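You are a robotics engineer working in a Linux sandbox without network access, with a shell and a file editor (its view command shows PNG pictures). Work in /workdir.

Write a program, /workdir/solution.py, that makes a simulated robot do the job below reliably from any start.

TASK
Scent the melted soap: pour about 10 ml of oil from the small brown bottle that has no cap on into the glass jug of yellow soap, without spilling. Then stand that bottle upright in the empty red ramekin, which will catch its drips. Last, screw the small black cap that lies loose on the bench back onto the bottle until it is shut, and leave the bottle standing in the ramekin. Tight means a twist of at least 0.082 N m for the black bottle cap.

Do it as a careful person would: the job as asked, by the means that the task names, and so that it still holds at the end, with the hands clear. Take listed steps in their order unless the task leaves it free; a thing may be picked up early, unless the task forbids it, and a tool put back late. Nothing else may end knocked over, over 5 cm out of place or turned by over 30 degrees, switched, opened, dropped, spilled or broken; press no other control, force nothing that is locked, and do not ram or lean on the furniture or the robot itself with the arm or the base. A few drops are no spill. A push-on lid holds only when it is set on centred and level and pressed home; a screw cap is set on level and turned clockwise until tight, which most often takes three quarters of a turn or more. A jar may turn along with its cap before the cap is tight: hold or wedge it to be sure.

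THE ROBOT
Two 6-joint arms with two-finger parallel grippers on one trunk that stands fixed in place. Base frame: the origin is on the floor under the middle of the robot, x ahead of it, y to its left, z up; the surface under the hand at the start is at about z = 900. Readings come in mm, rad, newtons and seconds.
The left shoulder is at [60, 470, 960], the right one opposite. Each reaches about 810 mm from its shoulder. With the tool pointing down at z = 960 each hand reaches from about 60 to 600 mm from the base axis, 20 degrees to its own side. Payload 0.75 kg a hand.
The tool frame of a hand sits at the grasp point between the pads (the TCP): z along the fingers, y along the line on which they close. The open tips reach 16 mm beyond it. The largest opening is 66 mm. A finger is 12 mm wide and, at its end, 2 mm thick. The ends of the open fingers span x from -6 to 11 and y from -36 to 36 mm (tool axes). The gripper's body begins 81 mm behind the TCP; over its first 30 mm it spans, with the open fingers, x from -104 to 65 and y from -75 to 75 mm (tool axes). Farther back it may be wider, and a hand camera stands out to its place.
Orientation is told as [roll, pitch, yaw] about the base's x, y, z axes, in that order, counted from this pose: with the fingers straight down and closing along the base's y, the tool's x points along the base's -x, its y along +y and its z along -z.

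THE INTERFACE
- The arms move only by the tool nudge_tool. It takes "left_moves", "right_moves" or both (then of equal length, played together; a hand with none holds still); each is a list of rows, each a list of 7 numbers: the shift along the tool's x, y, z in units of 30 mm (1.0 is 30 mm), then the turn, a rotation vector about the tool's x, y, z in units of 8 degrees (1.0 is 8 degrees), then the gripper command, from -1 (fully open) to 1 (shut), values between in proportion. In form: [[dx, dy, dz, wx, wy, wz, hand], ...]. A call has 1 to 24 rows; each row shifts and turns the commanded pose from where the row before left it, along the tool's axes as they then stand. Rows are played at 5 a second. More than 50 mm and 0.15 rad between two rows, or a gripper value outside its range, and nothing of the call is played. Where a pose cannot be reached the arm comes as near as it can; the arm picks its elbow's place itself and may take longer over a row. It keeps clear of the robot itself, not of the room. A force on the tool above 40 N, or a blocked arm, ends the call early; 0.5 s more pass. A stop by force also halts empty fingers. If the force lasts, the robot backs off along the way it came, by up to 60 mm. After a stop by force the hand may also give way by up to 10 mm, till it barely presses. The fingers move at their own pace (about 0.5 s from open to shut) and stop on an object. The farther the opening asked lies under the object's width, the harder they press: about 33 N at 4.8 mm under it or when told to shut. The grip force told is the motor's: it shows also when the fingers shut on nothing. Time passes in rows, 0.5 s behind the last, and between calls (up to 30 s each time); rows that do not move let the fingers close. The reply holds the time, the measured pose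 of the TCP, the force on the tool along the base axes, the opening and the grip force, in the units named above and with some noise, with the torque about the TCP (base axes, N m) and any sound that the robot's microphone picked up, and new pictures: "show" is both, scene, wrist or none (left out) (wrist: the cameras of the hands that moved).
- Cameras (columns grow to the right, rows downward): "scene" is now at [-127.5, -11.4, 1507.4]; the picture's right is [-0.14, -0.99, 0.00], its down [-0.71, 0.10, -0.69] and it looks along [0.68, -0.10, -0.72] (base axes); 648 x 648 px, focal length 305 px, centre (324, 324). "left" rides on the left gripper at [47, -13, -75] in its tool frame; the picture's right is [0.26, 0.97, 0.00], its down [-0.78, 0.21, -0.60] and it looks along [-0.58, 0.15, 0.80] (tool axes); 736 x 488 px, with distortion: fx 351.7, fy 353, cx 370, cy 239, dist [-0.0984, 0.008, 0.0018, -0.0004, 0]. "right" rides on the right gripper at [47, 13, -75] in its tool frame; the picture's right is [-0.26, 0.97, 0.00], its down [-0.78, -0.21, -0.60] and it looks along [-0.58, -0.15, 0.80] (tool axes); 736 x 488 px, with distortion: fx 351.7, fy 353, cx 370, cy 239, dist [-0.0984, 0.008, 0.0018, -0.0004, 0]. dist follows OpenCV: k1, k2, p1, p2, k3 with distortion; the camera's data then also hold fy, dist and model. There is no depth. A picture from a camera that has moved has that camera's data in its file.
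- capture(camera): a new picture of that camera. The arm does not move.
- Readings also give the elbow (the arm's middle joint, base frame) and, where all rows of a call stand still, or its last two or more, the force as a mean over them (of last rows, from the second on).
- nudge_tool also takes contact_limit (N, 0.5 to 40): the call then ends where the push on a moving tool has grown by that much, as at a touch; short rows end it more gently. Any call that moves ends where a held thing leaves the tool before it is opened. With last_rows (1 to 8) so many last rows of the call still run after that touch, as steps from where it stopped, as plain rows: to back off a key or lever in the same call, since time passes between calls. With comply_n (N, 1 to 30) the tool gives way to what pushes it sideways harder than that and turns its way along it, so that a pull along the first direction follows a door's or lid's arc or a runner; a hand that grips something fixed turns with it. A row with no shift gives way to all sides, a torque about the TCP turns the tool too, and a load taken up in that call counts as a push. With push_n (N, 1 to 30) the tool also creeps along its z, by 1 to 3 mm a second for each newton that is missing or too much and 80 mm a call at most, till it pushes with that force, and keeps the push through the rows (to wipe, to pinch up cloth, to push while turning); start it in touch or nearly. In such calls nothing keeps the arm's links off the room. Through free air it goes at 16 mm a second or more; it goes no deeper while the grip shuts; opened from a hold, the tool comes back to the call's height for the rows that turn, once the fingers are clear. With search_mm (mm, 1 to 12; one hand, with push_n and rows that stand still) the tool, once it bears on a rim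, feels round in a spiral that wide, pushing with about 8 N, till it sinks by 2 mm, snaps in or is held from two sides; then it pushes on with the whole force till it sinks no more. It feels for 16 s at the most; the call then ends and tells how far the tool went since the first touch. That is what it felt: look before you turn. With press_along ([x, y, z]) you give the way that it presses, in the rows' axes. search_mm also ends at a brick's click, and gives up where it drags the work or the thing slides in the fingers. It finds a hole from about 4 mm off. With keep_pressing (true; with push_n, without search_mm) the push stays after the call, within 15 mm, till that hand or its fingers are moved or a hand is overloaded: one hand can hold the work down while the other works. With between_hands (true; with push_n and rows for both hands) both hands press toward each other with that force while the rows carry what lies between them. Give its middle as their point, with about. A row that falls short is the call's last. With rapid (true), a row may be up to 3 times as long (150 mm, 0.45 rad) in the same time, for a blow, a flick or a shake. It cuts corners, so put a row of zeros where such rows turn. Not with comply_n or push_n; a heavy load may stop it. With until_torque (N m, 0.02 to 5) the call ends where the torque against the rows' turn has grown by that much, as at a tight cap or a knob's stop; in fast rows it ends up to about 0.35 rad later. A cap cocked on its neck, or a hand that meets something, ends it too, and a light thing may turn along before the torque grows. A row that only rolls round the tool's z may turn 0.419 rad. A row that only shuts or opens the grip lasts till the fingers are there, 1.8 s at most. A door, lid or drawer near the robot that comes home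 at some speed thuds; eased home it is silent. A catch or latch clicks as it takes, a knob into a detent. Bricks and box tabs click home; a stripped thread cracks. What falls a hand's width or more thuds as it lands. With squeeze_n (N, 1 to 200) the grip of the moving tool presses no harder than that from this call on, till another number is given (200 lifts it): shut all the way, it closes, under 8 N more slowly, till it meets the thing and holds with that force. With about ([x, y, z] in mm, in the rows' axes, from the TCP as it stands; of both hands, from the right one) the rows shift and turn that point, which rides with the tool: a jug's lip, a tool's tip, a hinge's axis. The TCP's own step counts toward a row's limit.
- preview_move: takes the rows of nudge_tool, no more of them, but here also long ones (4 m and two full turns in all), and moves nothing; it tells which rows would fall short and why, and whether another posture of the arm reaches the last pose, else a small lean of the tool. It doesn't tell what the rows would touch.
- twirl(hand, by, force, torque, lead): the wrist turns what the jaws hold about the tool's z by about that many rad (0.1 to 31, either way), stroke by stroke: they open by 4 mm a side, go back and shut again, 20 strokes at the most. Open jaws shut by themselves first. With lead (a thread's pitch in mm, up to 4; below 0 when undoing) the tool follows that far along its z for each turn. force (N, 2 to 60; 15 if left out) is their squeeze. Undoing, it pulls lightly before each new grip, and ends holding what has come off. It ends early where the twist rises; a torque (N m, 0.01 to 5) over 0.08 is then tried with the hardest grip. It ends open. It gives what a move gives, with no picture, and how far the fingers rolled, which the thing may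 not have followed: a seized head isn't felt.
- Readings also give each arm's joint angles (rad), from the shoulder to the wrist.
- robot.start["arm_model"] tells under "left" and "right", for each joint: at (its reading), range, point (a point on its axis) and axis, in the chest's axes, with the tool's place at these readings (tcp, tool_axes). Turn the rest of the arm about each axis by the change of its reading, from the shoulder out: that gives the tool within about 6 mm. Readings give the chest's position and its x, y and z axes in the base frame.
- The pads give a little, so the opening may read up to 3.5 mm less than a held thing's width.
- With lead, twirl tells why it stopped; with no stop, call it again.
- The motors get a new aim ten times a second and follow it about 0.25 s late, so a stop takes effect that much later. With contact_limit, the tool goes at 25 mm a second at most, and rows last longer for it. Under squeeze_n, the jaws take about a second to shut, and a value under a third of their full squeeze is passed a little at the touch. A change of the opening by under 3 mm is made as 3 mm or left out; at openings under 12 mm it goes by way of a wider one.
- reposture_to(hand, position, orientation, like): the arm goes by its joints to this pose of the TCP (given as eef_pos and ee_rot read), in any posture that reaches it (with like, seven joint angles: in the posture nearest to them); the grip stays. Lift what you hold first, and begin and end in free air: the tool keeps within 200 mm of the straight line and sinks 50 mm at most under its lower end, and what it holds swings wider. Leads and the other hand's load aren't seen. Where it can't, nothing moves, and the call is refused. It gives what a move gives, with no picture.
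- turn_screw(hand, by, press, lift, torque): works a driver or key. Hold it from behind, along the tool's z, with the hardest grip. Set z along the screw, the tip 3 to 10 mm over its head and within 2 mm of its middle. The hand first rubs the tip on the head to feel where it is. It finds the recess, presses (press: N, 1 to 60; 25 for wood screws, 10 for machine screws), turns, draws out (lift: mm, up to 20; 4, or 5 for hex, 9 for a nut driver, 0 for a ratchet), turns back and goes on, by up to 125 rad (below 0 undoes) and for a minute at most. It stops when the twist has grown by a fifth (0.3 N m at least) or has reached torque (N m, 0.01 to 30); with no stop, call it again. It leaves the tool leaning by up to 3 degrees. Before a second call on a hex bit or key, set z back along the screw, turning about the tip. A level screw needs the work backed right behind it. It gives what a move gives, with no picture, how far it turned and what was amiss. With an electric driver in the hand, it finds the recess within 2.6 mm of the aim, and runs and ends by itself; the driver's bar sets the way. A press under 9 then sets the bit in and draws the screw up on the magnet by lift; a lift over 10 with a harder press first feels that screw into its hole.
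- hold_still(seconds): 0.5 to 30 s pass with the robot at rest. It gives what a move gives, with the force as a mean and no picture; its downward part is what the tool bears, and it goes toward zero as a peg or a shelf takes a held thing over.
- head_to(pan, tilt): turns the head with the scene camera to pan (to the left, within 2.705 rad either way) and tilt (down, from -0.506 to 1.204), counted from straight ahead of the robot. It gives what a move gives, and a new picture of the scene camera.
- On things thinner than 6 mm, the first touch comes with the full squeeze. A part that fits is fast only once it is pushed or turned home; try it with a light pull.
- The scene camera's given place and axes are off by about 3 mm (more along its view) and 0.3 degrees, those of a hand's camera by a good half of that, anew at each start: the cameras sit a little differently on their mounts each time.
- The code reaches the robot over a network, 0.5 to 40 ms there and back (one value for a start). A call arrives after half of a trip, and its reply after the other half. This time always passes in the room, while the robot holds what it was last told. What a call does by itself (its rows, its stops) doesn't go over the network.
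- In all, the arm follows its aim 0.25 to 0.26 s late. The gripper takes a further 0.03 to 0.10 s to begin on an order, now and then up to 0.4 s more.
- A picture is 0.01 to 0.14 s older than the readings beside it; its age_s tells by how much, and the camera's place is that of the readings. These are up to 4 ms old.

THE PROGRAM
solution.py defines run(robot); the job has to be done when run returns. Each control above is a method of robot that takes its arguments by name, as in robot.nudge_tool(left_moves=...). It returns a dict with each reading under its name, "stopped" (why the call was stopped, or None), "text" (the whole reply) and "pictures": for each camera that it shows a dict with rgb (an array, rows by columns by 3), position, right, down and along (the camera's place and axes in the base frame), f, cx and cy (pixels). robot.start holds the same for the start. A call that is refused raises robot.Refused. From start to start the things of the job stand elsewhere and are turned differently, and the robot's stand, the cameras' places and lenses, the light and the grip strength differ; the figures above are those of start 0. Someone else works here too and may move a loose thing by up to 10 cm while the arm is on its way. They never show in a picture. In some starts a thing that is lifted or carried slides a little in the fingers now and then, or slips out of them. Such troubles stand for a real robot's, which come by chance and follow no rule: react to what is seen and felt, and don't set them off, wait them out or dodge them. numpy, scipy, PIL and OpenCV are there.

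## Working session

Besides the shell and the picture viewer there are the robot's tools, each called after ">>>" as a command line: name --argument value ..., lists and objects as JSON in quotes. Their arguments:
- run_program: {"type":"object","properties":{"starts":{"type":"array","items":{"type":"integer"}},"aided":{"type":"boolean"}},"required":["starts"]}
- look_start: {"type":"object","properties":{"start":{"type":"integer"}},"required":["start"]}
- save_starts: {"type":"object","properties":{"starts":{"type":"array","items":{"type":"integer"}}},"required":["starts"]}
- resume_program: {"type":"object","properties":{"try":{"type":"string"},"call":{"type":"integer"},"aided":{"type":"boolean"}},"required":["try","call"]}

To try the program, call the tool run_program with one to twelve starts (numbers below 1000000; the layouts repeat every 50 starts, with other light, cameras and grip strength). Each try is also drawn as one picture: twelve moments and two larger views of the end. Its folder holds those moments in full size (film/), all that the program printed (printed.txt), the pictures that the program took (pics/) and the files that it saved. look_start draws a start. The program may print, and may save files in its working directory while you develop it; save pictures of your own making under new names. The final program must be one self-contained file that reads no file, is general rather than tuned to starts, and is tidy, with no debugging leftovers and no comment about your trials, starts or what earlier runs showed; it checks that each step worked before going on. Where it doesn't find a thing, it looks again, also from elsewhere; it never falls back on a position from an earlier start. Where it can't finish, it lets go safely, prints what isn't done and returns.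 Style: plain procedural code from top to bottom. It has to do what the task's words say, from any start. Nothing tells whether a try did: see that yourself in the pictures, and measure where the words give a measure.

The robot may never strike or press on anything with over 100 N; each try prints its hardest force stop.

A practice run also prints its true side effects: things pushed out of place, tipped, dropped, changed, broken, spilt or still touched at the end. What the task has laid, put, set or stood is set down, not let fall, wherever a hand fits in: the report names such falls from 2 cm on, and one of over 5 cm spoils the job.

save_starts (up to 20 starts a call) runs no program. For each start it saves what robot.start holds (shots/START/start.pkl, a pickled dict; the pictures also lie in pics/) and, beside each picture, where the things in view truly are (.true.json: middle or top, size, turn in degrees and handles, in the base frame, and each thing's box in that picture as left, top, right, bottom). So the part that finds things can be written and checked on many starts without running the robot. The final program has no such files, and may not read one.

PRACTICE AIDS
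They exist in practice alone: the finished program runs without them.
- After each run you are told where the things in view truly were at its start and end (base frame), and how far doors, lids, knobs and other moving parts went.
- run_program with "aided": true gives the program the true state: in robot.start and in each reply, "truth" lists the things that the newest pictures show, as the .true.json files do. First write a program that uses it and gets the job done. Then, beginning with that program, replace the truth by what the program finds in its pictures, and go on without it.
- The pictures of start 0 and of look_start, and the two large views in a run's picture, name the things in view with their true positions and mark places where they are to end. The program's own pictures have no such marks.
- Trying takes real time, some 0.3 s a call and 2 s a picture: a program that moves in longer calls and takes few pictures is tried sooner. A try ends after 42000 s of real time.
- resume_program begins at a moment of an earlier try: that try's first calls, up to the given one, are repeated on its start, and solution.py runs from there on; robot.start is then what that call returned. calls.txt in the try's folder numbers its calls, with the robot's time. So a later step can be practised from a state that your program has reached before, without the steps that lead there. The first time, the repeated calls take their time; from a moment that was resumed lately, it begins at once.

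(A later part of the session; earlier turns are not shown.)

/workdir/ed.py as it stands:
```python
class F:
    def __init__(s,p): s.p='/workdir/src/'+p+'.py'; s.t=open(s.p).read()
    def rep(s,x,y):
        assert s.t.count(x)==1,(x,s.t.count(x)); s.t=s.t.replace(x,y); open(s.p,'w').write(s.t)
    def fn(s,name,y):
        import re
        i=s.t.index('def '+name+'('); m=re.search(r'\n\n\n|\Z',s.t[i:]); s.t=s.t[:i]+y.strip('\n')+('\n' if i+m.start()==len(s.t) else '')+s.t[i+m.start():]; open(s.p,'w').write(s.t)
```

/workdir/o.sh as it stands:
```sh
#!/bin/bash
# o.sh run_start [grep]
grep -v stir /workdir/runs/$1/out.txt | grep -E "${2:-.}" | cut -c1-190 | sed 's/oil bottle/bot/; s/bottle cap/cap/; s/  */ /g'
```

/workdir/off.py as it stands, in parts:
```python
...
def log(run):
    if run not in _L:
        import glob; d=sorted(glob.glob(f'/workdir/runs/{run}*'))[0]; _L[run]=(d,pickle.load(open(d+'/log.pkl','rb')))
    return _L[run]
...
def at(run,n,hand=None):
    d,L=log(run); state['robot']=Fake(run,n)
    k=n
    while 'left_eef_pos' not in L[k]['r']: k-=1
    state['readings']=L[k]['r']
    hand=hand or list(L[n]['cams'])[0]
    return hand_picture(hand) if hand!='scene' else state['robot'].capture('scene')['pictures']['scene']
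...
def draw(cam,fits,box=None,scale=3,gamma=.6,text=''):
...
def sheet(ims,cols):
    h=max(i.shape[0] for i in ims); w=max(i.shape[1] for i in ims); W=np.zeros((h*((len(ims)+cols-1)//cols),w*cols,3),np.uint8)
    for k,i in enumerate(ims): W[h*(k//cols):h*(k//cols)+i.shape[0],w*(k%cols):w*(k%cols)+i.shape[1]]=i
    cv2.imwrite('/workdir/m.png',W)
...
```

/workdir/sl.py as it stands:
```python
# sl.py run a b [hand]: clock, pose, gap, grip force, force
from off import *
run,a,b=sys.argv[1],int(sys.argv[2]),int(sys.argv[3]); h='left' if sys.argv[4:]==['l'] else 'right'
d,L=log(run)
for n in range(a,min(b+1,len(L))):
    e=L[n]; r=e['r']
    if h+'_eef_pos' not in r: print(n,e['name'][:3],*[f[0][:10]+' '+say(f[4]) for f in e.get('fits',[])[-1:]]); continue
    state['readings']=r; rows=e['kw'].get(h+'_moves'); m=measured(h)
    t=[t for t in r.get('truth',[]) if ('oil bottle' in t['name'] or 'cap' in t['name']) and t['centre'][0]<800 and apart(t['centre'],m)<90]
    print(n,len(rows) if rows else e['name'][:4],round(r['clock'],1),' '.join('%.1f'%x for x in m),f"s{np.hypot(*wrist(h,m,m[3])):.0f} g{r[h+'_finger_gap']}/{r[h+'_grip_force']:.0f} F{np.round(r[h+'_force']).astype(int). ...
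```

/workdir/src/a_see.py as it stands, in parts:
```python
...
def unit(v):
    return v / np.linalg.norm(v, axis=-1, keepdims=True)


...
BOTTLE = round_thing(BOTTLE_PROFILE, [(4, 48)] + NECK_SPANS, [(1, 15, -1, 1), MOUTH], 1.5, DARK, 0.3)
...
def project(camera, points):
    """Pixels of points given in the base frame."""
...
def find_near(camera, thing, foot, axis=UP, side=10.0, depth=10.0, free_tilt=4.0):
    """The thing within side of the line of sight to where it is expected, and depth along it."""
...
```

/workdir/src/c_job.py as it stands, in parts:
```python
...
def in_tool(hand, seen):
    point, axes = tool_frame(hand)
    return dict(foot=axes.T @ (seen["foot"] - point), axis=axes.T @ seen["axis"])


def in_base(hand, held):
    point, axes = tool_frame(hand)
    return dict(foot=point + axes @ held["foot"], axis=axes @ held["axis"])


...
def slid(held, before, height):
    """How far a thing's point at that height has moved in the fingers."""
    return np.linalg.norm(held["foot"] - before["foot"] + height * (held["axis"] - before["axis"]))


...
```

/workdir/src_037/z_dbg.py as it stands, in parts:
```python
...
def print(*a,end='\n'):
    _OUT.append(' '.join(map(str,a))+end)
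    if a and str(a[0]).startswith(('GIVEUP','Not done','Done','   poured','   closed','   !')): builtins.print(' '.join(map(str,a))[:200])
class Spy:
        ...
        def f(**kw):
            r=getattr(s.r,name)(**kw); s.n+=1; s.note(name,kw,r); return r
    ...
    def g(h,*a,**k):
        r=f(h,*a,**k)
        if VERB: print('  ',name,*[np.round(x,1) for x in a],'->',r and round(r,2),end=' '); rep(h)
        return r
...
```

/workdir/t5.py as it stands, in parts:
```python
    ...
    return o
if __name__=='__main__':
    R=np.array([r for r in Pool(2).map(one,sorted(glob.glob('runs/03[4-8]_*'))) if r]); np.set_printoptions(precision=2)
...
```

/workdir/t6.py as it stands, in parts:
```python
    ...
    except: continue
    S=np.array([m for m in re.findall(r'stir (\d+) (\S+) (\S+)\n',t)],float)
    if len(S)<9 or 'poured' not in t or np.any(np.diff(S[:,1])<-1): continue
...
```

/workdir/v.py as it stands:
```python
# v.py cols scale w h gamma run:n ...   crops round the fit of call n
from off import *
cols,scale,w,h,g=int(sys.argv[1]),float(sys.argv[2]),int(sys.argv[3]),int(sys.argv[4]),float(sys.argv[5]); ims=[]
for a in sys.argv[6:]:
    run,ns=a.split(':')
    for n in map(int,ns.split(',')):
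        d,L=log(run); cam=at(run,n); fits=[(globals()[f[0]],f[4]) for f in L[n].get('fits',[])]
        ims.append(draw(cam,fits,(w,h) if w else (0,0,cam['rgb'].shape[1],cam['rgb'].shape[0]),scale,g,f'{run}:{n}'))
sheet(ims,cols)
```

>>> run_program --starts '[10,37,39,40,41,42,44,45,46,48,49]' --aided true

```text
start 10: the program ran to its end; ended at 336 s after 304 calls; force stops 0; side effects: none; picture: runs/041_start10/film.png
truly, at the start (base frame, mm): lemongrass oil bottle middle [405.0, -33.0, 939.0], turned -107.0 degrees; glass measuring jug middle [635.0, -48.0, 954.0], turned 109.0 degrees; ramekin middle [357.0, 90.0, 923.0], turned 34.0 degrees; microwave time dial middle [592.0, 641.0, 1046.0], turned to 0.0 degrees (shut 0.0, open 330.0); soap mould middle [589.0, -432.0, 914.0], turned -87.0 degrees; kitchen scale middle [602.0, 405.0, 909.0], turned -87.0 degrees; microwave start button middle [603.0, 620.0, 946.0], slid to -0.0 (shut 0.0, open 2.0); soap mould middle [582.0, -307.0, 914.0], turned -87.0 degrees; microwave stop button middle [600.0, 664.0, 946.0], slid to -0.0 (shut 0.0, open 2.0); black bottle cap middle [520.0, -165.0, 908.0], turned -87.0 degrees
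truly, at the end (base frame, mm): lemongrass oil bottle middle [355.0, 108.0, 947.0], turned -73.0 degrees; glass measuring jug middle [635.0, -48.0, 954.0], turned 109.0 degrees; ramekin middle [360.0, 97.0, 923.0], turned 58.0 degrees; microwave time dial middle [592.0, 641.0, 1046.0], turned to 0.0 degrees (shut 0.0, open 330.0); soap mould middle [589.0, -432.0, 914.0], turned -87.0 degrees; kitchen scale middle [602.0, 405.0, 909.0], turned -87.0 degrees; microwave start button middle [603.0, 620.0, 946.0], slid to -0.0 (shut 0.0, open 2.0); soap mould middle [582.0, -307.0, 914.0], turned -87.0 degrees; black bottle cap middle [355.0, 108.0, 982.0], turned 88.0 degrees; microwave stop button middle [600.0, 664.0, 946.0], slid to -0.0 (shut 0.0, open 2.0)
truly, parts that move: microwave time dial turns from 0 (shut) to 330 (open) degrees: 0 at the start, 0 to 0 on the way, 0 at the end; microwave start button slides from 0 (shut) to 2 (open) mm: -0 at the start, -0 to -0 on the way, -0 at the end; microwave stop button slides from 0 (shut) to 2 (open) mm: -0 at the start, -0 to -0 on the way, -0 at the end; kitchen scale tare button slides from 0 (shut) to 2 (open) mm: -0 at the start, -0 to -0 on the way, -0 at the end; spray button slides from 0 (shut) to 6 (open) mm: -0 at the start, -0 to -0 on the way, -0 at the end
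   poured 84.60000000000005 7 92.8 68.0 oil bottle@89 [ 617.   -4. 1070.] y174 t94 z1051
   closed -1.0 true [  0.   -2.  -12.3] t3/3 dyaw161
Done: the soap is scented and the shut bottle stands in the ramekin.

start 37: the program ran to its end; ended at 345 s after 300 calls; force stops 0; side effects: none; picture: runs/041_start37/film.png
truly, at the start (base frame, mm): lemongrass oil bottle middle [372.0, -44.0, 939.0], turned 62.0 degrees; glass measuring jug middle [662.0, -104.0, 954.0], turned 108.0 degrees; ramekin middle [435.0, 74.0, 923.0], turned -75.0 degrees; microwave time dial middle [636.0, 586.0, 1046.0], turned to 0.0 degrees (shut 0.0, open 330.0); soap mould middle [607.0, -487.0, 914.0], turned -89.0 degrees; soap mould middle [603.0, -362.0, 914.0], turned -89.0 degrees; microwave start button middle [646.0, 564.0, 946.0], slid to -0.0 (shut 0.0, open 2.0); microwave stop button middle [645.0, 608.0, 946.0], slid to -0.0 (shut 0.0, open 2.0); black bottle cap middle [545.0, -218.0, 908.0], turned -89.0 degrees; kitchen scale middle [640.0, 350.0, 909.0], turned -89.0 degrees
truly, at the end (base frame, mm): lemongrass oil bottle middle [432.0, 72.0, 947.0], turned 76.0 degrees; glass measuring jug middle [662.0, -104.0, 954.0], turned 108.0 degrees; ramekin middle [429.0, 71.0, 923.0], turned -64.0 degrees; microwave time dial middle [636.0, 586.0, 1046.0], turned to 0.0 degrees (shut 0.0, open 330.0); soap mould middle [607.0, -487.0, 914.0], turned -89.0 degrees; soap mould middle [603.0, -362.0, 914.0], turned -89.0 degrees; microwave start button middle [646.0, 564.0, 946.0], slid to -0.0 (shut 0.0, open 2.0); microwave stop button middle [645.0, 608.0, 946.0], slid to -0.0 (shut 0.0, open 2.0); kitchen scale middle [640.0, 350.0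, 909.0], turned -89.0 degrees
truly, parts that move: microwave time dial turns from 0 (shut) to 330 (open) degrees: 0 at the start, 0 to 0 on the way, 0 at the end; microwave start button slides from 0 (shut) to 2 (open) mm: -0 at the start, -0 to -0 on the way, -0 at the end; microwave stop button slides from 0 (shut) to 2 (open) mm: -0 at the start, -0 to -0 on the way, -0 at the end; kitchen scale tare button slides from 0 (shut) to 2 (open) mm: -0 at the start, -0 to -0 on the way, -0 at the end; spray button slides from 0 (shut) to 6 (open) mm: -0 at the start, -0 to -0 on the way, -0 at the end; on key of the thermometer slides from 0 (shut) to 2 (open) mm: -0 at the start, -0 to -0 on the way, -0 at the end
   poured 80.40000000000003 7 88.7 67.0 oil bottle@77 [ 651.  -49. 1066.] y-13 t89 z1044
   closed 0.0 true [ -1.    4.  -12.3] t6/6 dyaw24
Done: the soap is scented and the shut bottle stands in the ramekin.

start 39: the program ran to its end; ended at 11 s after 7 calls; force stops 0; side effects: none; picture: runs/041_start39/film.png
truly, at the start (base frame, mm): lemongrass oil bottle middle [548.0, -255.0, 939.0], turned 4.0 degrees; glass measuring jug middle [704.0, -139.0, 954.0], turned 111.0 degrees; ramekin middle [455.0, 92.0, 923.0], turned -35.0 degrees; microwave time dial middle [640.0, 548.0, 1046.0], turned to 0.0 degrees (shut 0.0, open 330.0); microwave start button middle [650.0, 527.0, 946.0], slid to -0.0 (shut 0.0, open 2.0); microwave stop button middle [647.0, 571.0, 946.0], slid to -0.0 (shut 0.0, open 2.0)
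truly, at the end (base frame, mm): lemongrass oil bottle middle [548.0, -255.0, 939.0], turned 4.0 degrees; glass measuring jug middle [704.0, -139.0, 954.0], turned 111.0 degrees; ramekin middle [455.0, 92.0, 923.0], turned -35.0 degrees; microwave time dial middle [640.0, 548.0, 1046.0], turned to 0.0 degrees (shut 0.0, open 330.0); microwave start button middle [650.0, 527.0, 946.0], slid to -0.0 (shut 0.0, open 2.0); microwave stop button middle [647.0, 571.0, 946.0], slid to -0.0 (shut 0.0, open 2.0); soap mould middle [659.0, -400.0, 914.0], turned -85.0 degrees; soap mould middle [669.0, -525.0, 914.0], turned -85.0 degrees
truly, parts that move: microwave time dial turns from 0 (shut) to 330 (open) degrees: 0 at the start, 0 to 0 on the way, 0 at the end; microwave start button slides from 0 (shut) to 2 (open) mm: -0 at the start, -0 to -0 on the way, -0 at the end; microwave stop button slides from 0 (shut) to 2 (open) mm: -0 at the start, -0 to -0 on the way, -0 at the end
Not done: pouring the oil; standing the bottle in the ramekin; screwing the cap on; leaving the ramekin in its place with the bottle upright. Reason: the loose cap is not seen standing anywhere on the

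start 40: the program ran to its end; ended at 376 s after 335 calls; force stops 0; side effects: none; picture: runs/041_start40/film.png
truly, at the start (base frame, mm): lemongrass oil bottle middle [373.0, 53.0, 939.0], turned 48.0 degrees; glass measuring jug middle [644.0, -60.0, 954.0], turned 108.0 degrees; ramekin middle [433.0, 168.0, 923.0], turned 117.0 degrees; microwave time dial middle [614.0, 630.0, 1046.0], turned to 0.0 degrees (shut 0.0, open 330.0); soap mould middle [591.0, -443.0, 914.0], turned -88.0 degrees; soap mould middle [587.0, -318.0, 914.0], turned -88.0 degrees; kitchen scale middle [619.0, 394.0, 909.0], turned -88.0 degrees; microwave start button middle [624.0, 608.0, 946.0], slid to -0.0 (shut 0.0, open 2.0); microwave stop button middle [622.0, 652.0, 946.0], slid to -0.0 (shut 0.0, open 2.0); black bottle cap middle [527.0, -175.0, 908.0], turned -88.0 degrees
truly, at the end (base frame, mm): lemongrass oil bottle middle [377.0, 254.0, 947.0], turned 73.0 degrees; glass measuring jug middle [644.0, -60.0, 954.0], turned 108.0 degrees; ramekin middle [370.0, 240.0, 923.0], turned 124.0 degrees; black bottle cap middle [377.0, 254.0, 982.0], turned 68.0 degrees; microwave time dial middle [614.0, 630.0, 1046.0], turned to 0.0 degrees (shut 0.0, open 330.0); soap mould middle [591.0, -443.0, 914.0], turned -88.0 degrees; soap mould middle [587.0, -318.0, 914.0], turned -88.0 degrees; kitchen scale middle [619.0, 394.0, 909.0], turned -88.0 degrees
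truly, parts that move: microwave time dial turns from 0 (shut) to 330 (open) degrees: 0 at the start, 0 to 0 on the way, 0 at the end; microwave start button slides from 0 (shut) to 2 (open) mm: -0 at the start, -0 to -0 on the way, -0 at the end; microwave stop button slides from 0 (shut) to 2 (open) mm: -0 at the start, -0 to -0 on the way, -0 at the end; kitchen scale tare button slides from 0 (shut) to 2 (open) mm: -0 at the start, -0 to -0 on the way, -0 at the end; spray button slides from 0 (shut) to 6 (open) mm: -0 at the start, -0 to -0 on the way, -0 at the end
   poured 84.60000000000005 7 92.5 70.0 oil bottle@89 [ 630.    0. 1066.] y-7 t93 z1041
   !miss slide_ramekin the ramekin was lost from sight
   closed -1.0 true [ -1.    1.  -13.3] t3/3 dyaw-6
Done: the soap is scented and the shut bottle stands in the ramekin.

start 41: the program ran to its end; ended at 395 s after 344 calls; force stops 0; side effects: none; picture: runs/041_start41/film.png
truly, at the start (base frame, mm): lemongrass oil bottle middle [351.0, 37.0, 939.0], turned -160.0 degrees; glass measuring jug middle [638.0, -61.0, 954.0], turned 109.0 degrees; ramekin middle [396.0, 231.0, 923.0], turned 30.0 degrees; kitchen scale tare button middle [525.0, 333.0, 919.0], slid to -0.0 (shut 0.0, open 2.0); microwave time dial middle [600.0, 628.0, 1046.0], turned to 0.0 degrees (shut 0.0, open 330.0); soap mould middle [589.0, -445.0, 914.0], turned -88.0 degrees; microwave start button middle [610.0, 607.0, 946.0], slid to -0.0 (shut 0.0, open 2.0); kitchen scale middle [608.0, 392.0, 909.0], turned -88.0 degrees; soap mould middle [584.0, -320.0, 914.0], turned -88.0 degrees; microwave stop button middle [609.0, 651.0, 946.0], slid to -0.0 (shut 0.0, open 2.0); black bottle cap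 middle [523.0, -177.0, 908.0], turned -88.0 degrees
truly, at the end (base frame, mm): lemongrass oil bottle middle [397.0, 234.0, 947.0], turned -146.0 degrees; glass measuring jug middle [638.0, -61.0, 954.0], turned 109.0 degrees; ramekin middle [396.0, 229.0, 923.0], turned 30.0 degrees; black bottle cap middle [397.0, 234.0, 982.0], turned 80.0 degrees; microwave time dial middle [600.0, 628.0, 1046.0], turned to 0.0 degrees (shut 0.0, open 330.0); soap mould middle [589.0, -445.0, 914.0], turned -88.0 degrees; microwave start button middle [610.0, 607.0, 946.0], slid to -0.0 (shut 0.0, open 2.0); kitchen scale middle [608.0, 392.0, 909.0], turned -88.0 degrees; soap mould middle [584.0, -320.0, 914.0], turned -88.0 degrees; microwave stop button middle [609.0, 651.0, 946.0], slid to -0.0 (shut 0.0, open 2.0)
truly, parts that move: kitchen scale tare button slides from 0 (shut) to 2 (open) mm: -0 at the start, -0 to -0 on the way, -0 at the end; microwave time dial turns from 0 (shut) to 330 (open) degrees: 0 at the start, 0 to 0 on the way, 0 at the end; microwave start button slides from 0 (shut) to 2 (open) mm: -0 at the start, -0 to -0 on the way, -0 at the end; microwave stop button slides from 0 (shut) to 2 (open) mm: -0 at the start, -0 to -0 on the way, -0 at the end; spray button slides from 0 (shut) to 6 (open) mm: -0 at the start, -0 to -0 on the way, -0 at the end
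   !miss pour the bottle slipped in the fingers
   poured 81.80000000000004 7 89.9 68.0 oil bottle@113 [ 624.  -18. 1068.] y174 t91 z1045
   closed 0.0 true [ -1.    3.  -12.3] t5/5 dyaw-134
Done: the soap is scented and the shut bottle stands in the ramekin.

start 42: the program ran to its end; ended at 407 s after 368 calls; force stops 0; side effects: none; picture: runs/041_start42/film.png
truly, at the start (base frame, mm): lemongrass oil bottle middle [434.0, 81.0, 939.0], turned -17.0 degrees; glass measuring jug middle [624.0, -50.0, 954.0], turned 106.0 degrees; ramekin middle [549.0, 144.0, 923.0], turned -96.0 degrees; kitchen scale tare button middle [532.0, 350.0, 919.0], slid to -0.0 (shut 0.0, open 2.0); soap mould middle [554.0, -430.0, 914.0], turned -91.0 degrees; microwave time dial middle [624.0, 640.0, 1046.0], turned to 0.0 degrees (shut 0.0, open 330.0); soap mould middle [556.0, -305.0, 914.0], turned -91.0 degrees; kitchen scale middle [619.0, 404.0, 909.0], turned -91.0 degrees; microwave start button middle [633.0, 618.0, 946.0], slid to -0.0 (shut 0.0, open 2.0); soap mould middle [654.0, -431.0, 914.0], turned -91.0 degrees; microwave stop button middle [633.0, 662.0, 946.0], slid to -0.0 (shut 0.0, open 2.0); black bottle cap middle [502.0, -160.0, 908.0], turned -91.0 degrees
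truly, at the end (base frame, mm): lemongrass oil bottle middle [544.0, 161.0, 947.0], turned 24.0 degrees; glass measuring jug middle [624.0, -50.0, 954.0], turned 106.0 degrees; ramekin middle [550.0, 151.0, 923.0], turned -82.0 degrees; soap mould middle [554.0, -430.0, 914.0], turned -91.0 degrees; microwave time dial middle [624.0, 640.0, 1046.0], turned to 0.0 degrees (shut 0.0, open 330.0); soap mould middle [556.0, -305.0, 914.0], turned -91.0 degrees; kitchen scale middle [619.0, 404.0, 909.0], turned -91.0 degrees; microwave start button middle [633.0, 618.0, 946.0], slid to -0.0 (shut 0.0, open 2.0); soap mould middle [654.0, -431.0, 914.0], turned -91.0 degrees; black bottle cap middle [544.0, 161.0, 982.0], turned 104.0 degrees; microwave stop button middle [633.0, 662.0, 946.0], slid to -0.0 (shut 0.0, open 2.0)
truly, parts that move: kitchen scale tare button slides from 0 (shut) to 2 (open) mm: -0 at the start, -0 to -0 on the way, -0 at the end; microwave time dial turns from 0 (shut) to 330 (open) degrees: 0 at the start, 0 to 0 on the way, 0 at the end; microwave start button slides from 0 (shut) to 2 (open) mm: -0 at the start, -0 to -0 on the way, -0 at the end; microwave stop button slides from 0 (shut) to 2 (open) mm: -0 at the start, -0 to -0 on the way, -0 at the end; spray button slides from 0 (shut) to 6 (open) mm: -0 at the start, -0 to -0 on the way, -0 at the end; on key of the thermometer slides from 0 (shut) to 2 (open) mm: -0 at the start, -0 to -0 on the way, -0 at the end
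   !17 ['heard: thud', 'stopped in row 6 (right hand): the held thing left the tool; the commanded pose is now the measured one']
   !miss pour stopped in row 6 (right hand): the held thing left the tool; the commanded pose is now the measured one
   poured 83.20000000000005 7 91.8 69.0 oil bottle@109 [ 603.    9. 1066.] y172 t91 z1045
   closed -1.0 true [  0.    1.  -12.3] t1/1 dyaw80
Done: the soap is scented and the shut bottle stands in the ramekin.

start 44: the program ran to its end; ended at 355 s after 315 calls; force stops 0; side effects: none; picture: runs/041_start44/film.png
truly, at the start (base frame, mm): lemongrass oil bottle middle [412.0, -149.0, 939.0], turned -103.0 degrees; glass measuring jug middle [691.0, -179.0, 954.0], turned 111.0 degrees; ramekin middle [556.0, 74.0, 923.0], turned 64.0 degrees; microwave time dial middle [629.0, 508.0, 1046.0], turned to 0.0 degrees (shut 0.0, open 330.0); microwave start button middle [640.0, 487.0, 946.0], slid to -0.0 (shut 0.0, open 2.0); microwave stop button middle [637.0, 531.0, 946.0], slid to -0.0 (shut 0.0, open 2.0); black bottle cap middle [580.0, -300.0, 908.0], turned -86.0 degrees; microwave door middle [637.0, 739.0, 1041.0], turned to 0.0 degrees (shut 0.0, open 100.0)
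truly, at the end (base frame, mm): lemongrass oil bottle middle [560.0, 76.0, 947.0], turned -84.0 degrees; glass measuring jug middle [691.0, -179.0, 954.0], turned 111.0 degrees; ramekin middle [563.0, 69.0, 923.0], turned 47.0 degrees; microwave time dial middle [629.0, 508.0, 1046.0], turned to 0.0 degrees (shut 0.0, open 330.0); microwave start button middle [640.0, 487.0, 946.0], slid to -0.0 (shut 0.0, open 2.0); microwave stop button middle [637.0, 531.0, 946.0], slid to -0.0 (shut 0.0, open 2.0); soap mould middle [646.0, -440.0, 914.0], turned -86.0 degrees; soap mould middle [656.0, -565.0, 914.0], turned -86.0 degrees; microwave door middle [637.0, 739.0, 1041.0], turned to 0.0 degrees (shut 0.0, open 100.0)
truly, parts that move: microwave time dial turns from 0 (shut) to 330 (open) degrees: 0 at the start, 0 to 0 on the way, 0 at the end; microwave start button slides from 0 (shut) to 2 (open) mm: -0 at the start, -0 to -0 on the way, -0 at the end; microwave stop button slides from 0 (shut) to 2 (open) mm: -0 at the start, -0 to -0 on the way, -0 at the end; microwave door turns from 0 (shut) to 100 (open) degrees: 0 at the start, 0 to 0 on the way, 0 at the end; kitchen scale tare button slides from 0 (shut) to 2 (open) mm: -0 at the start, -0 to -0 on the way, -0 at the end; spray button slides from 0 (shut) to 6 (open) mm: -0 at the start, -0 to -0 on the way, -0 at the end
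   poured 81.80000000000004 7 91.8 62.0 oil bottle@87 [ 690. -126. 1063.] y157 t91 z1044
   closed -1.0 true [  0.    2.  -12.3] t3/3 dyaw-158
Done: the soap is scented and the shut bottle stands in the ramekin.

start 45: the program ran to its end; ended at 346 s after 310 calls; force stops 0; side effects: none; picture: runs/041_start45/film.png
truly, at the start (base frame, mm): lemongrass oil bottle middle [383.0, -14.0, 939.0], turned 169.0 degrees; glass measuring jug middle [625.0, -53.0, 954.0], turned 107.0 degrees; ramekin middle [423.0, 244.0, 923.0], turned -21.0 degrees; soap mould middle [565.0, -435.0, 914.0], turned -89.0 degrees; microwave time dial middle [607.0, 637.0, 1046.0], turned to 0.0 degrees (shut 0.0, open 330.0); soap mould middle [563.0, -310.0, 914.0], turned -89.0 degrees; kitchen scale middle [608.0, 401.0, 909.0], turned -89.0 degrees; microwave start button middle [616.0, 615.0, 946.0], slid to -0.0 (shut 0.0, open 2.0); microwave stop button middle [616.0, 659.0, 946.0], slid to -0.0 (shut 0.0, open 2.0); black bottle cap middle [506.0, -166.0, 908.0], turned -89.0 degrees; soap mould middle [665.0, -433.0, 914.0], turned -89.0 degrees
truly, at the end (base frame, mm): lemongrass oil bottle middle [424.0, 254.0, 947.0], turned -157.0 degrees; glass measuring jug middle [625.0, -53.0, 954.0], turned 107.0 degrees; ramekin middle [421.0, 249.0, 923.0], turned -4.0 degrees; black bottle cap middle [424.0, 254.0, 982.0], turned 125.0 degrees; soap mould middle [565.0, -435.0, 914.0], turned -89.0 degrees; microwave time dial middle [607.0, 637.0, 1046.0], turned to 0.0 degrees (shut 0.0, open 330.0); soap mould middle [563.0, -310.0, 914.0], turned -89.0 degrees; kitchen scale middle [608.0, 401.0, 909.0], turned -89.0 degrees; microwave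 start button middle [616.0, 615.0, 946.0], slid to -0.0 (shut 0.0, open 2.0); microwave stop button middle [616.0, 659.0, 946.0], slid to -0.0 (shut 0.0, open 2.0); soap mould middle [665.0, -433.0, 914.0], turned -89.0 degrees
truly, parts that move: microwave time dial turns from 0 (shut) to 330 (open) degrees: 0 at the start, 0 to 0 on the way, 0 at the end; microwave start button slides from 0 (shut) to 2 (open) mm: -0 at the start, -0 to -0 on the way, -0 at the end; microwave stop button slides from 0 (shut) to 2 (open) mm: -0 at the start, -0 to -0 on the way, -0 at the end; kitchen scale tare button slides from 0 (shut) to 2 (open) mm: -0 at the start, -0 to -0 on the way, -0 at the end; spray button slides from 0 (shut) to 6 (open) mm: -0 at the start, -0 to -0 on the way, -0 at the end
   poured 81.80000000000004 5 89.9 69.0 oil bottle@81 [ 615.   10. 1068.] y-11 t91 z1048
   closed -1.0 true [ -1.    2.  -13.3] t4/4 dyaw-78
Done: the soap is scented and the shut bottle stands in the ramekin.

start 46: the program ran to its end; ended at 348 s after 317 calls; force stops 0; side effects: none; picture: runs/041_start46/film.png
truly, at the start (base frame, mm): lemongrass oil bottle middle [456.0, -67.0, 939.0], turned 46.0 degrees; glass measuring jug middle [652.0, -69.0, 954.0], turned 102.0 degrees; ramekin middle [412.0, 55.0, 923.0], turned 64.0 degrees; soap mould middle [554.0, -444.0, 914.0], turned -95.0 degrees; soap mould middle [565.0, -319.0, 914.0], turned -95.0 degrees; kitchen scale tare button middle [589.0, 336.0, 919.0], slid to -0.0 (shut 0.0, open 2.0); soap mould middle [654.0, -452.0, 914.0], turned -95.0 degrees; microwave time dial middle [701.0, 619.0, 1046.0], turned to 0.0 degrees (shut 0.0, open 330.0); black bottle cap middle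 [522.0, -170.0, 908.0], turned -95.0 degrees
truly, at the end (base frame, mm): lemongrass oil bottle middle [417.0, 62.0, 947.0], turned 59.0 degrees; glass measuring jug middle [652.0, -69.0, 954.0], turned 102.0 degrees; ramekin middle [412.0, 54.0, 923.0], turned 56.0 degrees; soap mould middle [554.0, -444.0, 914.0], turned -95.0 degrees; soap mould middle [565.0, -319.0, 914.0], turned -95.0 degrees; soap mould middle [654.0, -452.0, 914.0], turned -95.0 degrees; microwave time dial middle [701.0, 619.0, 1046.0], turned to 0.0 degrees (shut 0.0, open 330.0)
truly, parts that move: kitchen scale tare button slides from 0 (shut) to 2 (open) mm: -0 at the start, -0 to -0 on the way, -0 at the end; microwave time dial turns from 0 (shut) to 330 (open) degrees: 0 at the start, 0 to 0 on the way, 0 at the end; spray button slides from 0 (shut) to 6 (open) mm: -0 at the start, -0 to -0 on the way, -0 at the end
   poured 80.40000000000003 7 99.6 75.0 oil bottle@81 [ 633.   -8. 1066.] y-8 t99 z1037
   closed -1.0 true [ -1.    2.  -13.3] t4/4 dyaw-7
Done: the soap is scented and the shut bottle stands in the ramekin.

start 48: the program ran to its end; ended at 365 s after 323 calls; force stops 0; side effects: none; picture: runs/041_start48/film.png
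truly, at the start (base frame, mm): lemongrass oil bottle middle [385.0, -207.0, 939.0], turned -56.0 degrees; glass measuring jug middle [663.0, -123.0, 954.0], turned 108.0 degrees; ramekin middle [456.0, 99.0, 923.0], turned -42.0 degrees; microwave time dial middle [642.0, 567.0, 1046.0], turned to 0.0 degrees (shut 0.0, open 330.0); black bottle cap middle [545.0, -237.0, 908.0], turned -89.0 degrees; microwave start button middle [651.0, 545.0, 946.0], slid to -0.0 (shut 0.0, open 2.0); microwave stop button middle [650.0, 589.0, 946.0], slid to -0.0 (shut 0.0, open 2.0); kitchen scale middle [644.0, 330.0, 909.0], turned -89.0 degrees
truly, at the end (base frame, mm): lemongrass oil bottle middle [454.0, 105.0, 947.0], turned -35.0 degrees; glass measuring jug middle [663.0, -123.0, 954.0], turned 108.0 degrees; ramekin middle [453.0, 98.0, 923.0], turned -43.0 degrees; microwave time dial middle [642.0, 567.0, 1046.0], turned to 0.0 degrees (shut 0.0, open 330.0); soap mould middle [605.0, -506.0, 914.0], turned -89.0 degrees; soap mould middle [603.0, -381.0, 914.0], turned -89.0 degrees; microwave start button middle [651.0, 545.0, 946.0], slid to -0.0 (shut 0.0, open 2.0); microwave stop button middle [650.0, 589.0, 946.0], slid to -0.0 (shut 0.0, open 2.0); black bottle cap middle [454.0, 105.0, 982.0], turned 74.0 degrees; kitchen scale middle [644.0, 330.0, 909.0], turned -89.0 degrees
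truly, parts that move: microwave time dial turns from 0 (shut) to 330 (open) degrees: 0 at the start, 0 to 0 on the way, 0 at the end; microwave start button slides from 0 (shut) to 2 (open) mm: -0 at the start, -0 to -0 on the way, -0 at the end; microwave stop button slides from 0 (shut) to 2 (open) mm: -0 at the start, -0 to -0 on the way, -0 at the end; kitchen scale tare button slides from 0 (shut) to 2 (open) mm: -0 at the start, -0 to -0 on the way, -0 at the end; spray button slides from 0 (shut) to 6 (open) mm: -0 at the start, -0 to -0 on the way, -0 at the end
   poured 83.20000000000005 7 91.5 63.0 oil bottle@87 [ 653.  -68. 1061.] y162 t91 z1037
   closed 0.0 true [ -1.    4.  -13.3] t7/7 dyaw108
Done: the soap is scented and the shut bottle stands in the ramekin.

start 49: the program ran to its end; ended at 345 s after 312 calls; force stops 0; side effects: none; picture: runs/041_start49/film.png
truly, at the start (base frame, mm): lemongrass oil bottle middle [464.0, -233.0, 939.0], turned 9.0 degrees; glass measuring jug middle [720.0, -214.0, 954.0], turned 112.0 degrees; ramekin middle [472.0, -99.0, 923.0], turned 42.0 degrees; microwave time dial middle [649.0, 472.0, 1046.0], turned to 0.0 degrees (shut 0.0, open 330.0); microwave stop button middle [656.0, 495.0, 946.0], slid to -0.0 (shut 0.0, open 2.0); microwave start button middle [660.0, 451.0, 946.0], slid to -0.0 (shut 0.0, open 2.0); black bottle cap middle [610.0, -336.0, 908.0], turned -85.0 degrees; microwave door middle [653.0, 703.0, 1041.0], turned to 0.0 degrees (shut 0.0, open 100.0)
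truly, at the end (base frame, mm): lemongrass oil bottle middle [473.0, -94.0, 947.0], turned 23.0 degrees; glass measuring jug middle [720.0, -214.0, 954.0], turned 112.0 degrees; ramekin middle [472.0, -98.0, 923.0], turned 55.0 degrees; microwave time dial middle [649.0, 472.0, 1046.0], turned to 0.0 degrees (shut 0.0, open 330.0); microwave stop button middle [656.0, 495.0, 946.0], slid to -0.0 (shut 0.0, open 2.0); microwave start button middle [660.0, 451.0, 946.0], slid to -0.0 (shut 0.0, open 2.0); microwave door middle [653.0, 703.0, 1041.0], turned to 0.0 degrees (shut 0.0, open 100.0); black bottle cap middle [473.0, -94.0, 982.0], turned 114.0 degrees; soap mould middle [678.0, -475.0, 914.0], turned -85.0 degrees
truly, parts that move: microwave time dial turns from 0 (shut) to 330 (open) degrees: 0 at the start, 0 to 0 on the way, 0 at the end; microwave stop button slides from 0 (shut) to 2 (open) mm: -0 at the start, -0 to -0 on the way, -0 at the end; microwave start button slides from 0 (shut) to 2 (open) mm: -0 at the start, -0 to -0 on the way, -0 at the end; microwave door turns from 0 (shut) to 100 (open) degrees: 0 at the start, 0 to 0 on the way, 0 at the end; kitchen scale tare button slides from 0 (shut) to 2 (open) mm: -0 at the start, -0 to -0 on the way, -0 at the end; spray button slides from 0 (shut) to 6 (open) mm: -0 at the start, -0 to -0 on the way, -0 at the end
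   poured 80.40000000000003 7 89.9 67.0 oil bottle@84 [ 718. -157. 1066.] y-19 t92 z1044
   closed 0.0 true [ -1.    2.  -12.3] t3/3 dyaw91
Done: the soap is scented and the shut bottle stands in the ramekin.
```

```bash
cd /workdir && for s in 10 40 46 45; do echo $s $(grep stir runs/041_start$s/out.txt | awk '{printf "%s:%s ",$3,$4}'); done; ./o.sh 041_start39; python sl.py 041_start46 64 84 | grep -v 'cap$' | cut -c1-130; python - <<'E'
from off import *
d,L=log('041_start46')
for n in (20,22,24,60,68,72,76,80): 
    if 'right_joint angles' in L[n]['r']: print(n,np.round(L[n]['r']['right_joint angles'],2).tolist())
import glob
im=cv2.imread(sorted(glob.glob('runs/041_start39/L*scene.png'))[0]); d,L=log('041_start39'); n=int(sorted(glob.glob('runs/041_start39/L*scene.png'))[0][-13:-10]); cam=at('041_start39',n,'scene')
c=project(cam,[548,-255,940]).astype(int); ims=[cv2.resize(im[c[1]-50:c[1]+50,c[0]-50:c[0]+50],None,fx=4,fy=4,interpolation=cv2.INTER_CUBIC)]
d,L=log('041_start10'); N=[n for n,e in enumerate(L[:90]) if n>24 and e.get('fits')]
for n in (N[7],N[8],N[10]): ims.append(draw(at('041_start10',n),[],(150,88,600,488),1,.8,str(n)))
sheet(ims,4)
E
```

```text
10 71.6:0.006 72.9:0.002 74.5:0.003 75.6:-0.0 77.4:-0.003 78.6:0.012 80.1:0.087 81.0:0.005 82.9:0.004 84.3:0.349 85.6:0.38 87.0:0.533 88.6:0.131 89.8:0.355 91.0:0.045 92.8:0.494
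40 71.9:0.003 72.9:0.003 74.6:-0.002 75.8:-0.001 77.4:-0.003 78.8:0.0 80.1:0.005 81.6:0.005 83.0:0.038 84.4:0.576 85.6:0.068 83.6:0.351 88.6:0.554 89.8:0.49 91.5:0.136 92.5:0.415
46 72.0:0.003 72.9:0.002 74.3:-0.002 75.7:0.0 77.0:-0.005 78.9:-0.008 79.7:0.48 81.5:-0.001 78.4:0.311 84.4:0.582 85.5:0.575 85.5:0.354 83.7:0.705 99.6:0.339
45 71.6:-0.003 72.8:0.003 73.7:0.006 75.6:0.0 77.3:-0.004 78.9:0.006 74.1:0.015 81.5:0.5 82.6:0.095 87.6:0.502 85.9:0.013 86.9:0.012 88.5:0.169 89.9:0.326
 scene#2 CAP 0.70 [ 628.8 -282.5]
 scene#3 CAP 0.70 [ 628.8 -282.5]
 scene#4 CAP 0.69 [ 628. -279.9]
 scene#5 CAP 0.75 [ 629.3 -285. ]
 scene#6 CAP 0.73 [ 627.3 -282.1]
Not done: pouring the oil; standing the bottle in the ramekin; screwing the cap on; leaving the ramekin in its place with the bottle upright. Reason: the loose cap is not seen standing anywh
64 2 43.7 625.5 -13.5 1072.8 74.5 106.2 -0.1 s559 g30.6/26 F[-13,-10,-3] tw0.04 tle:633,-9,1042t89
67 cap BOTTLE sc=0.60 sh=0.41 foot=[ 627.3   26.3 1074.9] ax=[ -8.  -56.5]
68 2 45.3 625.6 -13.6 1072.7 74.4 108.6 -0.1 s559 g30.6/26 F[-6,-4,1] tw0.07 tle:633,-9,1042t90
71 cap BOTTLE sc=0.61 sh=0.39 foot=[ 625.9   24.1 1077. ] ax=[ -8.7 -56.4]
72 2 46.9 626.4 -13.8 1073.3 74.7 113.2 -0.2 s560 g30.6/26 F[5,4,5] tw0.12 tle:633,-9,1041t93
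75 cap BOTTLE sc=0.63 sh=0.46 foot=[ 627.4   24.1 1078.8] ax=[ -7.7 -56.4]
76 3 48.6 625.0 -12.8 1072.9 74.5 122.7 0.0 s559 g30.5/26 F[-9,-7,-1] tw0.08 tle:633,-8,1037t99
79 cap BOTTLE sc=0.88 sh=0.96 foot=[ 636.8   30.  1080.4] ax=[-14.5 -54.6]
80 hold 55.9 625.0 -12.8 1072.9 74.5 122.7 0.0 s559 g30.5/26 F[-9,-8,-1] tw0.10 tle:633,-8,1037t99
82 11 58.7 625.9 -13.2 1073.9 74.8 39.1 -0.0 s560 g30.5/26 F[-11,-11,-2] tw-0.11 tle:633,-11,1017t43
83 hold 61.2 625.9 -13.2 1073.9 74.8 39.1 -0.0 s560 g30.5/26 F[-11,-10,-2] tw-0.10 tle:633,-11,1017t43
84 6 63.0 625.3 -12.6 1073.7 74.7 -0.5 -0.1 s560 g30.5/27 F[-11,-8,0] tw0.04 tle:634,-13,1017t27
24 [0.68, 0.68, 0.0, 0.98, -0.02, 0.18, 1.4]
60 [0.68, 0.68, 0.0, 0.98, -0.0, 0.17, 1.82]
68 [0.68, 0.68, 0.0, 0.98, -0.01, 0.18, 1.91]
72 [0.68, 0.68, 0.0, 0.98, -0.03, 0.17, 2.0]
76 [0.68, 0.68, 0.0, 0.98, 0.02, 0.18, 2.13]
80 [0.68, 0.68, 0.0, 0.98, 0.02, 0.18, 2.13]
```

View /workdir/m.png

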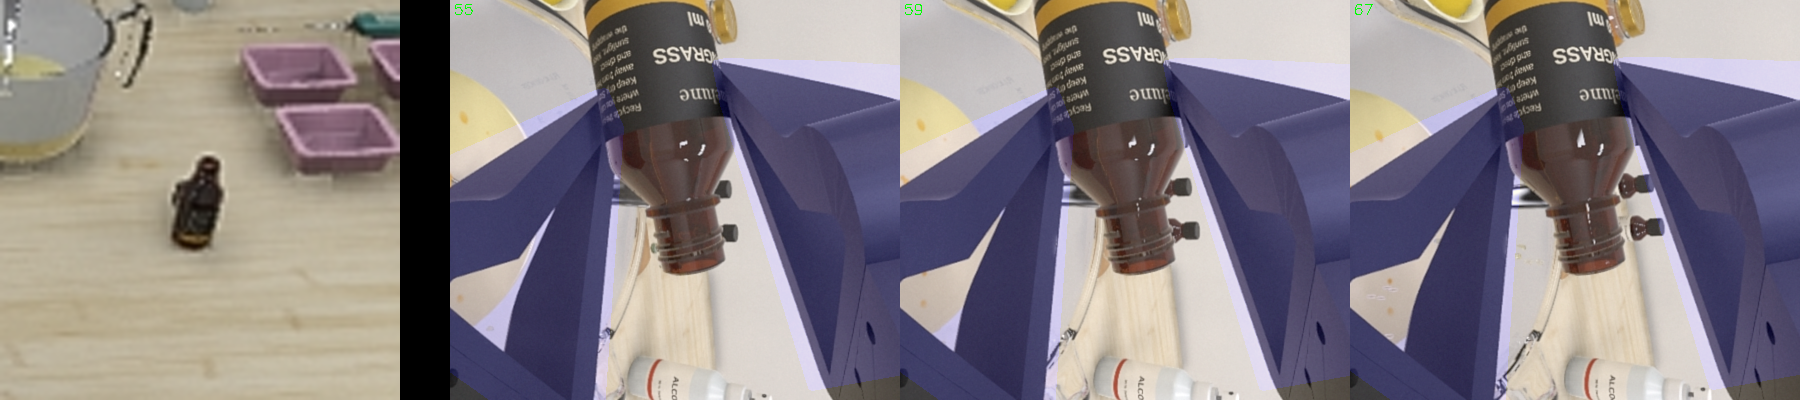

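```bash
cd /workdir && cat > t8.py <<'E'
from off import *
import glob,re
from multiprocessing import Pool
def one(d):
    run=d[5:]; t=open(d+'/out.txt').read(); N=[int(n)-2 for n in re.findall(r'stir (\d+) ',t)]
    if not N: return
    _,L=log(run); k=N[0]-1
    while not any(f[0]=='BOTTLE' for f in L[k].get('fits',[])): k-=1
    at(run,k); h=list(L[k]['cams'])[0]; f0=L[k]['fits'][-1][4]; held=in_tool(h,f0); o=[]; old=[]
    for n in N:
        cam=at(run,n); was=in_base(h,held); g=find_near(cam,BOTTLE,was['foot'],was['axis'],0,0,3); now=in_tool(h,g)
        o.append([g['score'],g['share'],max(slid(now,held,z) for z in (0,78))]); old.append(L[n+2]['fits'][-1][4]['share'])
    o=np.array(o); return f"{run[1:].replace('_start',':')} ref {f0['share']:.2f} old min {min(old):.2f} | direct min sc {o[:,0].min():.2f} sh {o[:,1].min():.2f} max slid {o[:,2].max():.1f}"
if __name__=='__main__':
    for r in Pool(2).map(one,sorted(glob.glob('runs/03[8]_*')+glob.glob('runs/04*_*'))):
        if r: print(r)
E
python t8.py
```

```text
38:17 ref 0.97 old min 0.84 | direct min sc 0.84 sh 0.84 max slid 0.7
38:18 ref 0.97 old min 0.85 | direct min sc 0.85 sh 0.85 max slid 0.8
38:19 ref 0.92 old min 0.85 | direct min sc 0.86 sh 0.85 max slid 0.6
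38:20 ref 0.95 old min 0.45 | direct min sc 0.78 sh 0.82 max slid 1.4
38:21 ref 0.96 old min 0.85 | direct min sc 0.91 sh 0.86 max slid 0.7
38:22 ref 0.96 old min 0.81 | direct min sc 0.83 sh 0.81 max slid 0.8
38:23 ref 0.96 old min 0.81 | direct min sc 0.84 sh 0.81 max slid 1.1
38:24 ref 0.90 old min 0.83 | direct min sc 0.85 sh 0.83 max slid 0.7
38:25 ref 0.89 old min 0.79 | direct min sc 0.73 sh 0.79 max slid 0.7
38:26 ref 0.80 old min 0.78 | direct min sc 0.84 sh 0.79 max slid 1.5
38:38 ref 0.93 old min 0.87 | direct min sc 0.88 sh 0.86 max slid 0.8
40:25 ref 0.91 old min 0.80 | direct min sc 0.77 sh 0.80 max slid 0.6
40:27 ref 0.98 old min 0.79 | direct min sc 0.88 sh 0.78 max slid 0.9
40:28 ref 0.97 old min 0.83 | direct min sc 0.84 sh 0.83 max slid 1.1
40:29 ref 0.91 old min 0.87 | direct min sc 0.83 sh 0.87 max slid 0.6
40:30 ref 0.93 old min 0.86 | direct min sc 0.87 sh 0.86 max slid 0.8
40:31 ref 0.96 old min 0.86 | direct min sc 0.85 sh 0.86 max slid 0.8
40:33 ref 0.94 old min 0.82 | direct min sc 0.85 sh 0.83 max slid 0.9
40:34 ref 0.95 old min 0.89 | direct min sc 0.88 sh 0.89 max slid 0.8
40:35 ref 0.83 old min 0.72 | direct min sc 0.83 sh 0.77 max slid 0.9
40:36 ref 0.89 old min 0.81 | direct min sc 0.84 sh 0.82 max slid 1.0
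41:10 ref 0.91 old min 0.82 | direct min sc 0.85 sh 0.82 max slid 0.6
41:37 ref 0.95 old min 0.85 | direct min sc 0.81 sh 0.85 max slid 0.7
41:40 ref 0.62 old min 0.48 | direct min sc 0.53 sh 0.53 max slid 2.4
41:41 ref 0.92 old min 0.83 | direct min sc 0.91 sh 0.83 max slid 0.8
41:42 ref 0.99 old min 0.86 | direct min sc 0.86 sh 0.86 max slid 1.2
41:44 ref 0.93 old min 0.76 | direct min sc 0.78 sh 0.75 max slid 0.7
41:45 ref 0.88 old min 0.42 | direct min sc 0.74 sh 0.77 max slid 0.8
41:46 ref 0.96 old min 0.39 | direct min sc 0.90 sh 0.91 max slid 0.8
41:48 ref 0.92 old min 0.77 | direct min sc 0.85 sh 0.76 max slid 0.9
41:49 ref 0.93 old min 0.84 | direct min sc 0.82 sh 0.84 max slid 1.3
```

```bash
cd /workdir && python - <<'E'
from ed import F
a=F('a_see')
a.rep('''    sideways = np.linspace(-side, side, 2 * int(side / step) + 1)
    grid = np.meshgrid(sideways, sideways, np.linspace(-depth, depth, 2 * int(depth / 8) + 1))
''','''    grid = np.meshgrid(either_way(side, step), either_way(side, step), either_way(depth, 8.0))
''')
a.rep('''for lean in 5.0 * np.arange(-(free_tilt // 4), free_tilt // 4 + 1):''','''for lean in either_way(1.25 * free_tilt, 5.0):''')
a.rep('''# ---------------------------------------------------------------- seeing
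''','''def either_way(most, step):
    """Zero and the multiples of step on both sides of it."""
    return step * np.arange(-(most // step), most // step + 1)


# ---------------------------------------------------------------- seeing
''')
E
cat > t9.py <<'E'
from off import *
import glob,collections
from multiprocessing import Pool
def one(d):
    run=d[5:]; _,L=log(run); o=[]
    for n,e in enumerate(L):
        for name,foot,a,k,f in e.get('fits',[]):
            if a[2]<16 and 'scene' not in e['cams'] and name in('BOTTLE','CAP','BOTTLE_FROM_ABOVE','RAMEKIN','NECK_FROM_BELOW'):
                cam=at(run,n); g=find_near(cam,globals()[name],foot,*a); l=unit(f['foot']-cam['position']); dd=g['foot']-f['foot']
                o.append(((name,a[1]),[g['score']-f['score'],g['share']-f['share'],dd@l,np.linalg.norm(dd),g['share']],f'{run}:{n}'))
    return o
if __name__=='__main__':
    R=collections.defaultdict(list); W=collections.defaultdict(list); np.set_printoptions(precision=2)
    for r in Pool(2).map(one,sorted(glob.glob('runs/04*_*'))):
        for k,v,w in r: R[k].append(v); W[k].append(w)
    for k,v in R.items(): v=np.array(v); print(k,len(v),'mean',v.mean(0),'max move %.1f'%v[:,3].max(),'min share %.2f'%v[:,4].min(),W[k][v[:,4].argmin()])
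E
python t9.py; ./o.sh 041_start40 'BOTTLE sc' | sed -n '5,12p'; python v.py 3 1.2 200 200 0.7 041_start40:20,23,63
```

```text
('BOTTLE', 12) 25 mean [0.   0.   0.   0.   0.89] max move 0.1 min share 0.77 041_start37:9
('BOTTLE', 6) 23 mean [0.23 0.   0.16 0.2  0.92] max move 3.8 min share 0.78 041_start40:11
('BOTTLE', 4) 430 mean [0.16 0.01 0.16 0.32 0.87] max move 14.6 min share 0.38 041_start46:75
('RAMEKIN', 10) 40 mean [0. 0. 0. 0. 1.] max move 0.0 min share 0.97 040_start27:290
('CAP', 8) 38 mean [0.   0.   0.   0.   0.94] max move 0.0 min share 0.85 040_start36:151
('CAP', 4) 96 mean [0.01 0.   0.02 0.04 0.93] max move 0.2 min share 0.75 041_start49:193
('NECK_FROM_BELOW', 8) 20 mean [0.   0.   0.   0.   0.88] max move 0.0 min share 0.80 041_start42:200
('NECK_FROM_BELOW', 12) 20 mean [0.   0.   0.   0.   0.92] max move 0.0 min share 0.84 040_start30:185
('BOTTLE_FROM_ABOVE', 8) 20 mean [ 0.    0.01 -0.01  0.09  0.64] max move 0.2 min share 0.56 040_start29:225
 fit#14 BOTTLE sc=0.57 sh=0.64 foot=[367.8 62.6 913.4] d=[0.6 1.4 0.3] ax=[-3.1 3.9]
 fit#17 BOTTLE sc=0.61 sh=0.60 foot=[ 332. 0.9 1025.9] d=[ 0.3 -0. -0.3] ax=[-3.4 4.3]
 fit#20 BOTTLE sc=0.62 sh=0.60 foot=[ 625.2 -0.4 1039.6] d=[-0.1 0.2 -0.3] ax=[-18.4 -10.1]
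 fit#23 BOTTLE sc=0.64 sh=0.62 foot=[ 616.8 29.2 1036.1] d=[-0.8 -0.9 0.4] ax=[ 2. -44.1]
 fit#27 BOTTLE sc=0.67 sh=0.57 foot=[ 616.5 36.8 1047.4] d=[-0.1 0.4 0.2] ax=[ 2.7 -53.4]
 fit#31 BOTTLE sc=0.66 sh=0.58 foot=[ 617.2 36.5 1048.1] d=[0.1 0.3 0.2] ax=[ 2.4 -53.8]
 fit#35 BOTTLE sc=0.72 sh=0.57 foot=[ 616.8 37.4 1050. ] d=[-0. 0.4 0.3] ax=[ 2. -54.2]
 fit#39 BOTTLE sc=0.70 sh=0.57 foot=[ 616.3 37.2 1050.5] d=[-0.6 -0.4 0.4] ax=[ 2.5 -54.1]
```

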